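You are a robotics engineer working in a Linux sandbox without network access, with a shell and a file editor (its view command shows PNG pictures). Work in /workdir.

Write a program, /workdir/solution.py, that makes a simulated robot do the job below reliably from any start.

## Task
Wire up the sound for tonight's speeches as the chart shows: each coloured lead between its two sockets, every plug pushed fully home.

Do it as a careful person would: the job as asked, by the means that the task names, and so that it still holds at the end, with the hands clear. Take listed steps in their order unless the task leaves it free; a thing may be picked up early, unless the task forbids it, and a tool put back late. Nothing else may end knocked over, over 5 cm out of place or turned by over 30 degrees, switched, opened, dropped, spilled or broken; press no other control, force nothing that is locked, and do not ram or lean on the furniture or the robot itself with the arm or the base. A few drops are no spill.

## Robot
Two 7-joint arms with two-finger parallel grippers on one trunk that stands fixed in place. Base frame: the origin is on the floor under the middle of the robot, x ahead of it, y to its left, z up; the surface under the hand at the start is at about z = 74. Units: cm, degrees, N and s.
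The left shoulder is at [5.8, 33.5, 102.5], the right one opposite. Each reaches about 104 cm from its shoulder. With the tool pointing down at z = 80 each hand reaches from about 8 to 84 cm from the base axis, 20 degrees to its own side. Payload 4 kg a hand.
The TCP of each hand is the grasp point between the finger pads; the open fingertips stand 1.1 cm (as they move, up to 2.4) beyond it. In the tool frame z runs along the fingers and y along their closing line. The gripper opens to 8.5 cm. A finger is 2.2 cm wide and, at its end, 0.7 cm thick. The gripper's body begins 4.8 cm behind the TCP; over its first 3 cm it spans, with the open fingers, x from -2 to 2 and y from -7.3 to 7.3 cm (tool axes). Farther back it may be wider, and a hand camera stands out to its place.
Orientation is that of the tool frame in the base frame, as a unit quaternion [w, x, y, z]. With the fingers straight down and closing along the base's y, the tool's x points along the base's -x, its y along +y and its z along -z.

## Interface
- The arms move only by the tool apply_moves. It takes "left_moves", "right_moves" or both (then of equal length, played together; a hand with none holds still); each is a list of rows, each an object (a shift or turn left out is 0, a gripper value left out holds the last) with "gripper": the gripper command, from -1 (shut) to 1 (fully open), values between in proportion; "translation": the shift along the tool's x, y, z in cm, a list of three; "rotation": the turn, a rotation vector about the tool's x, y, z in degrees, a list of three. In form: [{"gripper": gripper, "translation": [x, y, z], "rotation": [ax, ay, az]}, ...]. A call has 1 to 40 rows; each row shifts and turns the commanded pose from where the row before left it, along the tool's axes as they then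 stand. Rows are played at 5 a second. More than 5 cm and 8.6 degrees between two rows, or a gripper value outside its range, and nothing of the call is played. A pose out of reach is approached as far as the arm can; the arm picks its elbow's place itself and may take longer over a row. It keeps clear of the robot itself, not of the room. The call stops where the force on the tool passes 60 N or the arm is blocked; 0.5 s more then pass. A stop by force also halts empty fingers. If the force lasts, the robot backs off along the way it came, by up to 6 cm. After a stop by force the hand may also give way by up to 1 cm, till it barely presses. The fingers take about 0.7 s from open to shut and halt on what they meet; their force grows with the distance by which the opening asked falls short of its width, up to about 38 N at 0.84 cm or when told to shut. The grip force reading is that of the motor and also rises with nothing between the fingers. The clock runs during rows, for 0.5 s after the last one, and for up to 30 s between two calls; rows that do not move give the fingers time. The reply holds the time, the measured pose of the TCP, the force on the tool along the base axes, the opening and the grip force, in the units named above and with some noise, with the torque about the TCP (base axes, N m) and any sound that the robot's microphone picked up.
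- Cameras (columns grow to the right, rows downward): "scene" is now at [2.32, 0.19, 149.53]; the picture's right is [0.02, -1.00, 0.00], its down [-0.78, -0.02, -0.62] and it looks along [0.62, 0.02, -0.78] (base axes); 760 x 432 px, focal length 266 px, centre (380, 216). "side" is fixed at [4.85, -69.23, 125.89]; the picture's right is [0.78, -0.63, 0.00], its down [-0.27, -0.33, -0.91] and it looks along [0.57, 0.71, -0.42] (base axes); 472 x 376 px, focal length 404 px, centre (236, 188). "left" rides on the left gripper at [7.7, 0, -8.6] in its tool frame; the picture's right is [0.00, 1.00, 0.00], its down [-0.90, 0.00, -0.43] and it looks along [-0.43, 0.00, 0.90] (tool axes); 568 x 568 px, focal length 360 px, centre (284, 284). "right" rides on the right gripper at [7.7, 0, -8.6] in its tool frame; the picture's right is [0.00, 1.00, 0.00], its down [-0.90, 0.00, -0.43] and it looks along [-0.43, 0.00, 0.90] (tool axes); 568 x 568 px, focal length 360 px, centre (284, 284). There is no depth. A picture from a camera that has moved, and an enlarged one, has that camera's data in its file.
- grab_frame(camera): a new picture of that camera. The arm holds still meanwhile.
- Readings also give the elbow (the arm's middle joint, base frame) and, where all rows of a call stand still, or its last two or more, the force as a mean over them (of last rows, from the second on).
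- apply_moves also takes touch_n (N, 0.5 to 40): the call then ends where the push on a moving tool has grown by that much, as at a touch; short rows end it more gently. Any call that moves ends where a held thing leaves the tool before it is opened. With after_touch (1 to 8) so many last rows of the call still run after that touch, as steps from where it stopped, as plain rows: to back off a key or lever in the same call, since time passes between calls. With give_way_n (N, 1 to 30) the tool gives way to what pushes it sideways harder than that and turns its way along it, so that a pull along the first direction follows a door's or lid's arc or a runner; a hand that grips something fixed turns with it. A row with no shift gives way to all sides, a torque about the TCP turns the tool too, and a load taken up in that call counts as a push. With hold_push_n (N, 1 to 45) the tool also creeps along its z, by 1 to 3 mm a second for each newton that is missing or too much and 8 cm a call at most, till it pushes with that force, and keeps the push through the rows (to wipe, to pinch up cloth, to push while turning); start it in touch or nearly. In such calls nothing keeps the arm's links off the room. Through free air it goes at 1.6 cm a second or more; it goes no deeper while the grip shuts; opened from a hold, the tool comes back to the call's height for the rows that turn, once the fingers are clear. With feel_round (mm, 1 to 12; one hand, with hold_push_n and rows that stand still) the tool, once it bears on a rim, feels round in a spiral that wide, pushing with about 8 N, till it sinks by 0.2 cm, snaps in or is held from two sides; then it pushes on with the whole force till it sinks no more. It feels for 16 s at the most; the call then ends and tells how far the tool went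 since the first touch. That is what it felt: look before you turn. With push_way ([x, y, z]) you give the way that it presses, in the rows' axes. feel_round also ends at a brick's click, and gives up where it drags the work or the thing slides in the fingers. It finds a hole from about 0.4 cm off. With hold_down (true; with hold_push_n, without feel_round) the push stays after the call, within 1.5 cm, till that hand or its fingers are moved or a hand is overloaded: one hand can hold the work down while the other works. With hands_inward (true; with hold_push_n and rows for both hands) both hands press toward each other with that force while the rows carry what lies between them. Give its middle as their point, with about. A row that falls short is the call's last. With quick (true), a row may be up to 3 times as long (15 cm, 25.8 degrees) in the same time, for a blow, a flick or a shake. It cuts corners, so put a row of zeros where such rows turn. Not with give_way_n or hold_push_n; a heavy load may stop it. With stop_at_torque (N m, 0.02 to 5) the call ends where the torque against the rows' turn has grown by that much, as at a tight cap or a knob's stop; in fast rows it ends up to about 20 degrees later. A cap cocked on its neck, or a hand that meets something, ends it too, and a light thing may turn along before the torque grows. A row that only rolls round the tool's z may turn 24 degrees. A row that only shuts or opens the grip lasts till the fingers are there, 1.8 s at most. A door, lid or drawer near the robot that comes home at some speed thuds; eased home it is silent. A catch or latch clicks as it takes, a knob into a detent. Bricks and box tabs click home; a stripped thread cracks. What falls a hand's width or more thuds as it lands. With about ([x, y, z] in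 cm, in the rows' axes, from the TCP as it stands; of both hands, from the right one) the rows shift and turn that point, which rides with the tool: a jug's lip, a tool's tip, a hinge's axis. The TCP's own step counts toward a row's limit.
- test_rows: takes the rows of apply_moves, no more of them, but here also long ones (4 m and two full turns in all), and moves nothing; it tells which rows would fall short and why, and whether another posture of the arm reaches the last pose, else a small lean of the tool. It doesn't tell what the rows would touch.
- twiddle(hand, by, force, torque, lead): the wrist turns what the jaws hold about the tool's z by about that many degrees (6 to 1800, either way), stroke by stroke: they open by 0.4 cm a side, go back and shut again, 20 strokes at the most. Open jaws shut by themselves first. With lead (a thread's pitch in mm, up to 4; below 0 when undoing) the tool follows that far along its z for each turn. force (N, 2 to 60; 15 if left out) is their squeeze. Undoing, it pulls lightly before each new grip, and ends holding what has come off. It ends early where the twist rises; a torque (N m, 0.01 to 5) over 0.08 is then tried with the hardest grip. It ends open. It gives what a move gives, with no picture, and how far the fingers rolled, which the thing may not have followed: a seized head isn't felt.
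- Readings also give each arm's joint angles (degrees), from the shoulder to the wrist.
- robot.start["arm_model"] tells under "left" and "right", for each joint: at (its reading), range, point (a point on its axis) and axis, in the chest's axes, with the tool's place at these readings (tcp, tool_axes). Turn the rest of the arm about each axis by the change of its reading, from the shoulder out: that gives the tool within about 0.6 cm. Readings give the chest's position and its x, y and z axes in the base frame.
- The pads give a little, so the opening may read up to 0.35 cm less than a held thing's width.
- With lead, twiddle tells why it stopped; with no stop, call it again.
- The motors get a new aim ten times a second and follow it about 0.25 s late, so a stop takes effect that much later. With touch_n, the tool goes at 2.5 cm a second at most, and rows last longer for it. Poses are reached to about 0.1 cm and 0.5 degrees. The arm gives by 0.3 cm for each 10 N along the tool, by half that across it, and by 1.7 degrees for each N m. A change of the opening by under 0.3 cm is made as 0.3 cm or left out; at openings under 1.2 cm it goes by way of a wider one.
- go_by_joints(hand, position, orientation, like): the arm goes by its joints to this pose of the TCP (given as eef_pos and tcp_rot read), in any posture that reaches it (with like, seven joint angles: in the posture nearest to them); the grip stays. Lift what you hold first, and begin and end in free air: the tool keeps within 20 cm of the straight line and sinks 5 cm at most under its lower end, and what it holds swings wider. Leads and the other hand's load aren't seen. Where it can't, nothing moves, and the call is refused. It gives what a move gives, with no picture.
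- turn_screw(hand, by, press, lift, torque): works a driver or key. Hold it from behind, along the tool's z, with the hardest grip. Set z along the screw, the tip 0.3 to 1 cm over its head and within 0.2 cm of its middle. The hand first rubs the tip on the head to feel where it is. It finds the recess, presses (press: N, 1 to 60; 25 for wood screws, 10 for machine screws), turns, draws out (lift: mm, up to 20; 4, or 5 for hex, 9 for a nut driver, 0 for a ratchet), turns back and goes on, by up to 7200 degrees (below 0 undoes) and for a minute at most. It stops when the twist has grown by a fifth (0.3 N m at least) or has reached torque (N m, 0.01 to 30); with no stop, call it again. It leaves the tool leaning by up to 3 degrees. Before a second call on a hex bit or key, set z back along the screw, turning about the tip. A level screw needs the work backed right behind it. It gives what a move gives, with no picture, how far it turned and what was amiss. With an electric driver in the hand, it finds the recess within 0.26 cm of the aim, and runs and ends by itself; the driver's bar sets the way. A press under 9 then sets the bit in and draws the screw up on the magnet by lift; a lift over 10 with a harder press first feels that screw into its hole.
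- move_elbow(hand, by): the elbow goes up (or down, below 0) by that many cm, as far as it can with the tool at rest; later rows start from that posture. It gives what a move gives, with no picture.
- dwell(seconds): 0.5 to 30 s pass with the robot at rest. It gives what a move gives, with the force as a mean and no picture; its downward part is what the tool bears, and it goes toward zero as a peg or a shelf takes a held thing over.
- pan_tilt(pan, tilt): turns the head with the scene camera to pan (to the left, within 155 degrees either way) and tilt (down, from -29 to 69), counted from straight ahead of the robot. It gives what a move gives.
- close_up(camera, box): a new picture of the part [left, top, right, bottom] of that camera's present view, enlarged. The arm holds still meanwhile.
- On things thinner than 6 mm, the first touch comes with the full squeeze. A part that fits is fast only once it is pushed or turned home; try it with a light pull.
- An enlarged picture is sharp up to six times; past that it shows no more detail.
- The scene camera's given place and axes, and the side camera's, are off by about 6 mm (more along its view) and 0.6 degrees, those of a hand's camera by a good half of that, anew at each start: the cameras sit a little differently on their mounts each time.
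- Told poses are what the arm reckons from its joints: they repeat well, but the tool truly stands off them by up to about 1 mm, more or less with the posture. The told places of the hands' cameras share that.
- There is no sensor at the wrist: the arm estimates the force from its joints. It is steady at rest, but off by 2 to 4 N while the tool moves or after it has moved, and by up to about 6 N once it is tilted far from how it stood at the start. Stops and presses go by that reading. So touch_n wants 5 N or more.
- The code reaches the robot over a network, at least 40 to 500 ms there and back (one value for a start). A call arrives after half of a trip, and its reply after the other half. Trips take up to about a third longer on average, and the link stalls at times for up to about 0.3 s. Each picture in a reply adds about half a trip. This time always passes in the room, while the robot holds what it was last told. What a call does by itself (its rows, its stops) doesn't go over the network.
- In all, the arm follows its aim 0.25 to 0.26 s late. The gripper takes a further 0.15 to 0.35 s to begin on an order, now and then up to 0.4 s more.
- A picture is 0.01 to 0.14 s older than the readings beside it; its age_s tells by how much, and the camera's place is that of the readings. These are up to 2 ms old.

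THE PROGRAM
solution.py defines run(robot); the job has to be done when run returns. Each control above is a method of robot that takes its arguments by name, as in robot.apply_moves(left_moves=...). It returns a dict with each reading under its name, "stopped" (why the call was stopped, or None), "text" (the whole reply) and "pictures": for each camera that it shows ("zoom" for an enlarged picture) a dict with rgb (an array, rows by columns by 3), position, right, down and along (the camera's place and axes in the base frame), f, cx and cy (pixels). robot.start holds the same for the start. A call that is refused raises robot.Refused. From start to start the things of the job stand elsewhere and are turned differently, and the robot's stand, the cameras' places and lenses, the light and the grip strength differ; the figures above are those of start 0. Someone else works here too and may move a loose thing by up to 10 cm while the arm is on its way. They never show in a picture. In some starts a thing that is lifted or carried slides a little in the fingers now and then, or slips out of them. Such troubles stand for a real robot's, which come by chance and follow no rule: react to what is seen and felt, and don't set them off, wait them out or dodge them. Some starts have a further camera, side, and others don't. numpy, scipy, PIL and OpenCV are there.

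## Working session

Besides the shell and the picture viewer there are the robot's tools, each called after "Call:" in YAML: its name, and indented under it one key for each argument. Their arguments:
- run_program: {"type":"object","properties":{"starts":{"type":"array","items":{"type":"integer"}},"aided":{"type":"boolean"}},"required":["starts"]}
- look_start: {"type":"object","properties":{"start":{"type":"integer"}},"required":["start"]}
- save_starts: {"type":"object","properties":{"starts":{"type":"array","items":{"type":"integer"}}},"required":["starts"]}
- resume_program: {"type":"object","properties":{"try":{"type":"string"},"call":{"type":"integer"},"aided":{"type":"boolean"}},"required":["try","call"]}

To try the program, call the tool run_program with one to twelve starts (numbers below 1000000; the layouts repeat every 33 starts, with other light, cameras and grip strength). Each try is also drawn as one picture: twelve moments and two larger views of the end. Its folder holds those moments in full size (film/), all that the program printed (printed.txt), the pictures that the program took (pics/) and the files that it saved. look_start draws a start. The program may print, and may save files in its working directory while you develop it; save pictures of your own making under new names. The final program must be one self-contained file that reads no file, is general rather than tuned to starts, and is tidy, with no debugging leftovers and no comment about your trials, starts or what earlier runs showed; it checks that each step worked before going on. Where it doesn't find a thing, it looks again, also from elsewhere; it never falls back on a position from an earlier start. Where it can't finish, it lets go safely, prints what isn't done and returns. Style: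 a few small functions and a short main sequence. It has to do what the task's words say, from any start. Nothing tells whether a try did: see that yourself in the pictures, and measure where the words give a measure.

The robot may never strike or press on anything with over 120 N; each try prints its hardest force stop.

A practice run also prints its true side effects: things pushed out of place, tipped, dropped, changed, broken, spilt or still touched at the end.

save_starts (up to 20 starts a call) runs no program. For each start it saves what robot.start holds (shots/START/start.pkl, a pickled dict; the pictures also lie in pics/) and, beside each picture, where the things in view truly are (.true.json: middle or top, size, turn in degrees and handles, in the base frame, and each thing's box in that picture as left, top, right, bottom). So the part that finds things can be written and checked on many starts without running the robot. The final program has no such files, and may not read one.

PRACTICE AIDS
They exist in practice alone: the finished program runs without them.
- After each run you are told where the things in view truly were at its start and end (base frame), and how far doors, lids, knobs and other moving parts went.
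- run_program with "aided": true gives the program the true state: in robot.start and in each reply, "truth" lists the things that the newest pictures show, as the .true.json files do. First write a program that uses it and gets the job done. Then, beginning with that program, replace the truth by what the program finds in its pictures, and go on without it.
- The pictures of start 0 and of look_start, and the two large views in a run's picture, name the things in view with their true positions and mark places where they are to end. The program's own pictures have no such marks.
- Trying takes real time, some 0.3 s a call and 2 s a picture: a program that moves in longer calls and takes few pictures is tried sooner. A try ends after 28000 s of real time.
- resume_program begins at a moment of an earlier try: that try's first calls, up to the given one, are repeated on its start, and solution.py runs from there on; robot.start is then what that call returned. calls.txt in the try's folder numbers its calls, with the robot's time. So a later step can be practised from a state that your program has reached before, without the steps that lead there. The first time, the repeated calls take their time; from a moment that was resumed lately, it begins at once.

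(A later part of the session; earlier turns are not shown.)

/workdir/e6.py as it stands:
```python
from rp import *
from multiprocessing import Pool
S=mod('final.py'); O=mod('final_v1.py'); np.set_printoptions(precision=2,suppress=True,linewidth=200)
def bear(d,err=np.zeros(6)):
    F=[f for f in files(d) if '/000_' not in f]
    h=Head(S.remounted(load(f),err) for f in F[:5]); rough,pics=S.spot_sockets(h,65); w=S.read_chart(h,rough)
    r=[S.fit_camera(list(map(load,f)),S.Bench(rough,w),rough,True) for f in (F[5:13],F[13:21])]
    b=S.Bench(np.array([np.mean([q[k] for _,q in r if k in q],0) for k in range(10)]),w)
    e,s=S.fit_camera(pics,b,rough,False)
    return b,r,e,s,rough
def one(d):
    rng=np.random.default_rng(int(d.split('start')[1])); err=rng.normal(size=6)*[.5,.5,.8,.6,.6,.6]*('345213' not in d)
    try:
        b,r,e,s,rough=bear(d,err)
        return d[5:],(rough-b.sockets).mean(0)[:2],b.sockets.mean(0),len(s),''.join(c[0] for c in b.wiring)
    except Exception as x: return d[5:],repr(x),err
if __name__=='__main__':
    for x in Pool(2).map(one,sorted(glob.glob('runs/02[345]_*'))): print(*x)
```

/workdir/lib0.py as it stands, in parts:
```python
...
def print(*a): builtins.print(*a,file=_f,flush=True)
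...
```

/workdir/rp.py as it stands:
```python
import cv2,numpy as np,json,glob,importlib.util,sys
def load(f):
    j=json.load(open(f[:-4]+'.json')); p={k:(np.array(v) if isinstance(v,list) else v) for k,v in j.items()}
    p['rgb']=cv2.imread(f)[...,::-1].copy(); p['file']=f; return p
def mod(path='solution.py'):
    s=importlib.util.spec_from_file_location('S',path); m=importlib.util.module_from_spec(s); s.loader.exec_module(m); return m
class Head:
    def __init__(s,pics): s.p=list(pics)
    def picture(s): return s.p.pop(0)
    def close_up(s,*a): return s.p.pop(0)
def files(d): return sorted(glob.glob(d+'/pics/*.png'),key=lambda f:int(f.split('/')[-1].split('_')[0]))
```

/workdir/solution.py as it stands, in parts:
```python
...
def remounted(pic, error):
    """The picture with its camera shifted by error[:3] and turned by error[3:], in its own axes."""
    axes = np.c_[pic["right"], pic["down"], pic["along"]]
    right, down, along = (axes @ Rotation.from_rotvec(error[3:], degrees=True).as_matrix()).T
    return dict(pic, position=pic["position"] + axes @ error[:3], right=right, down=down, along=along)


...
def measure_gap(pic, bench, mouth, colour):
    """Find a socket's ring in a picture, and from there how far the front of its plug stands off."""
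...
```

```bash
cd /workdir; md5sum solution.py final_v3.py runs/033_start815198/solution.py; cat > e13.py <<'E'
from e6 import *
top,low=[],[]
for s,k in ((734877,1),(320538,1),(572668,0),(954583,1),(934655,0)):
    d='runs/033_start%d'%s; b,r,*_=bear(d); Z=[f for f in files(d) if 'zoom' in f]
    hand=[f for f in Z if load(f)['position'][2]<110 and abs(load(f)['position'][1]-b.sockets[k][1])<2][-1]
    print(s,k,round(S.measure_gap(S.remounted(load(hand),r[0][0]),b,r[0][1][k],'white'),2))
    top.append(cv2.resize(cv2.imread(hand),(256,256)))
    last=cv2.imread(sorted(glob.glob(d+'/film/*.png'))[11]); h,w=last.shape[:2]
    low.append(cv2.resize(last[int(h*.2):int(h*.75),int(w*.28):int(w*.72)],(256,182)))
cv2.imwrite('v/a.png',np.vstack([np.hstack(top),np.hstack(low)]))
E
python3 e13.py
```

```text
eea03d3993ecb3f1be32a85bb9e48d10  solution.py
eea03d3993ecb3f1be32a85bb9e48d10  final_v3.py
eea03d3993ecb3f1be32a85bb9e48d10  runs/033_start815198/solution.py
734877 1 0.05
320538 1 0.05
572668 0 0.01
954583 1 0.05
934655 0 0.06
```

View /workdir/v/a.png

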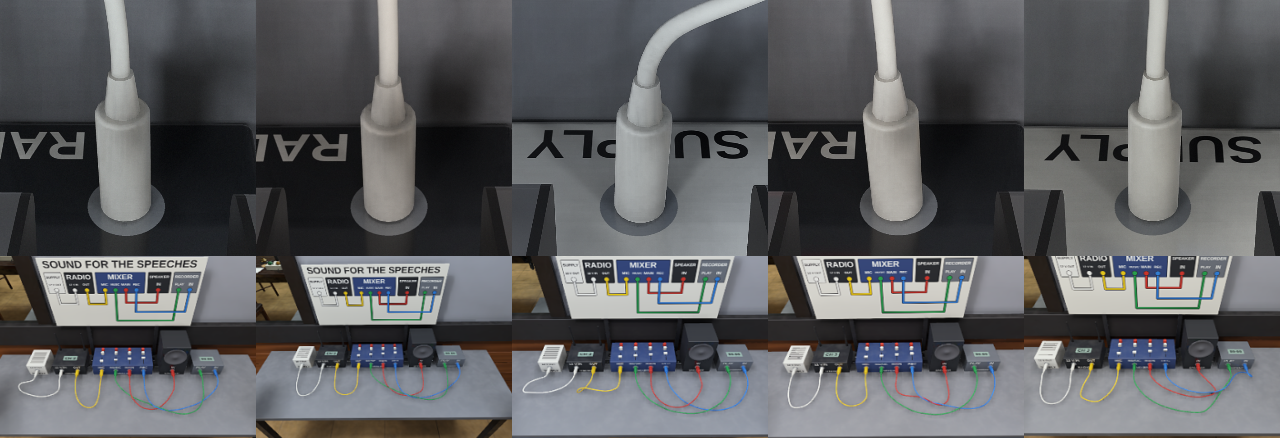

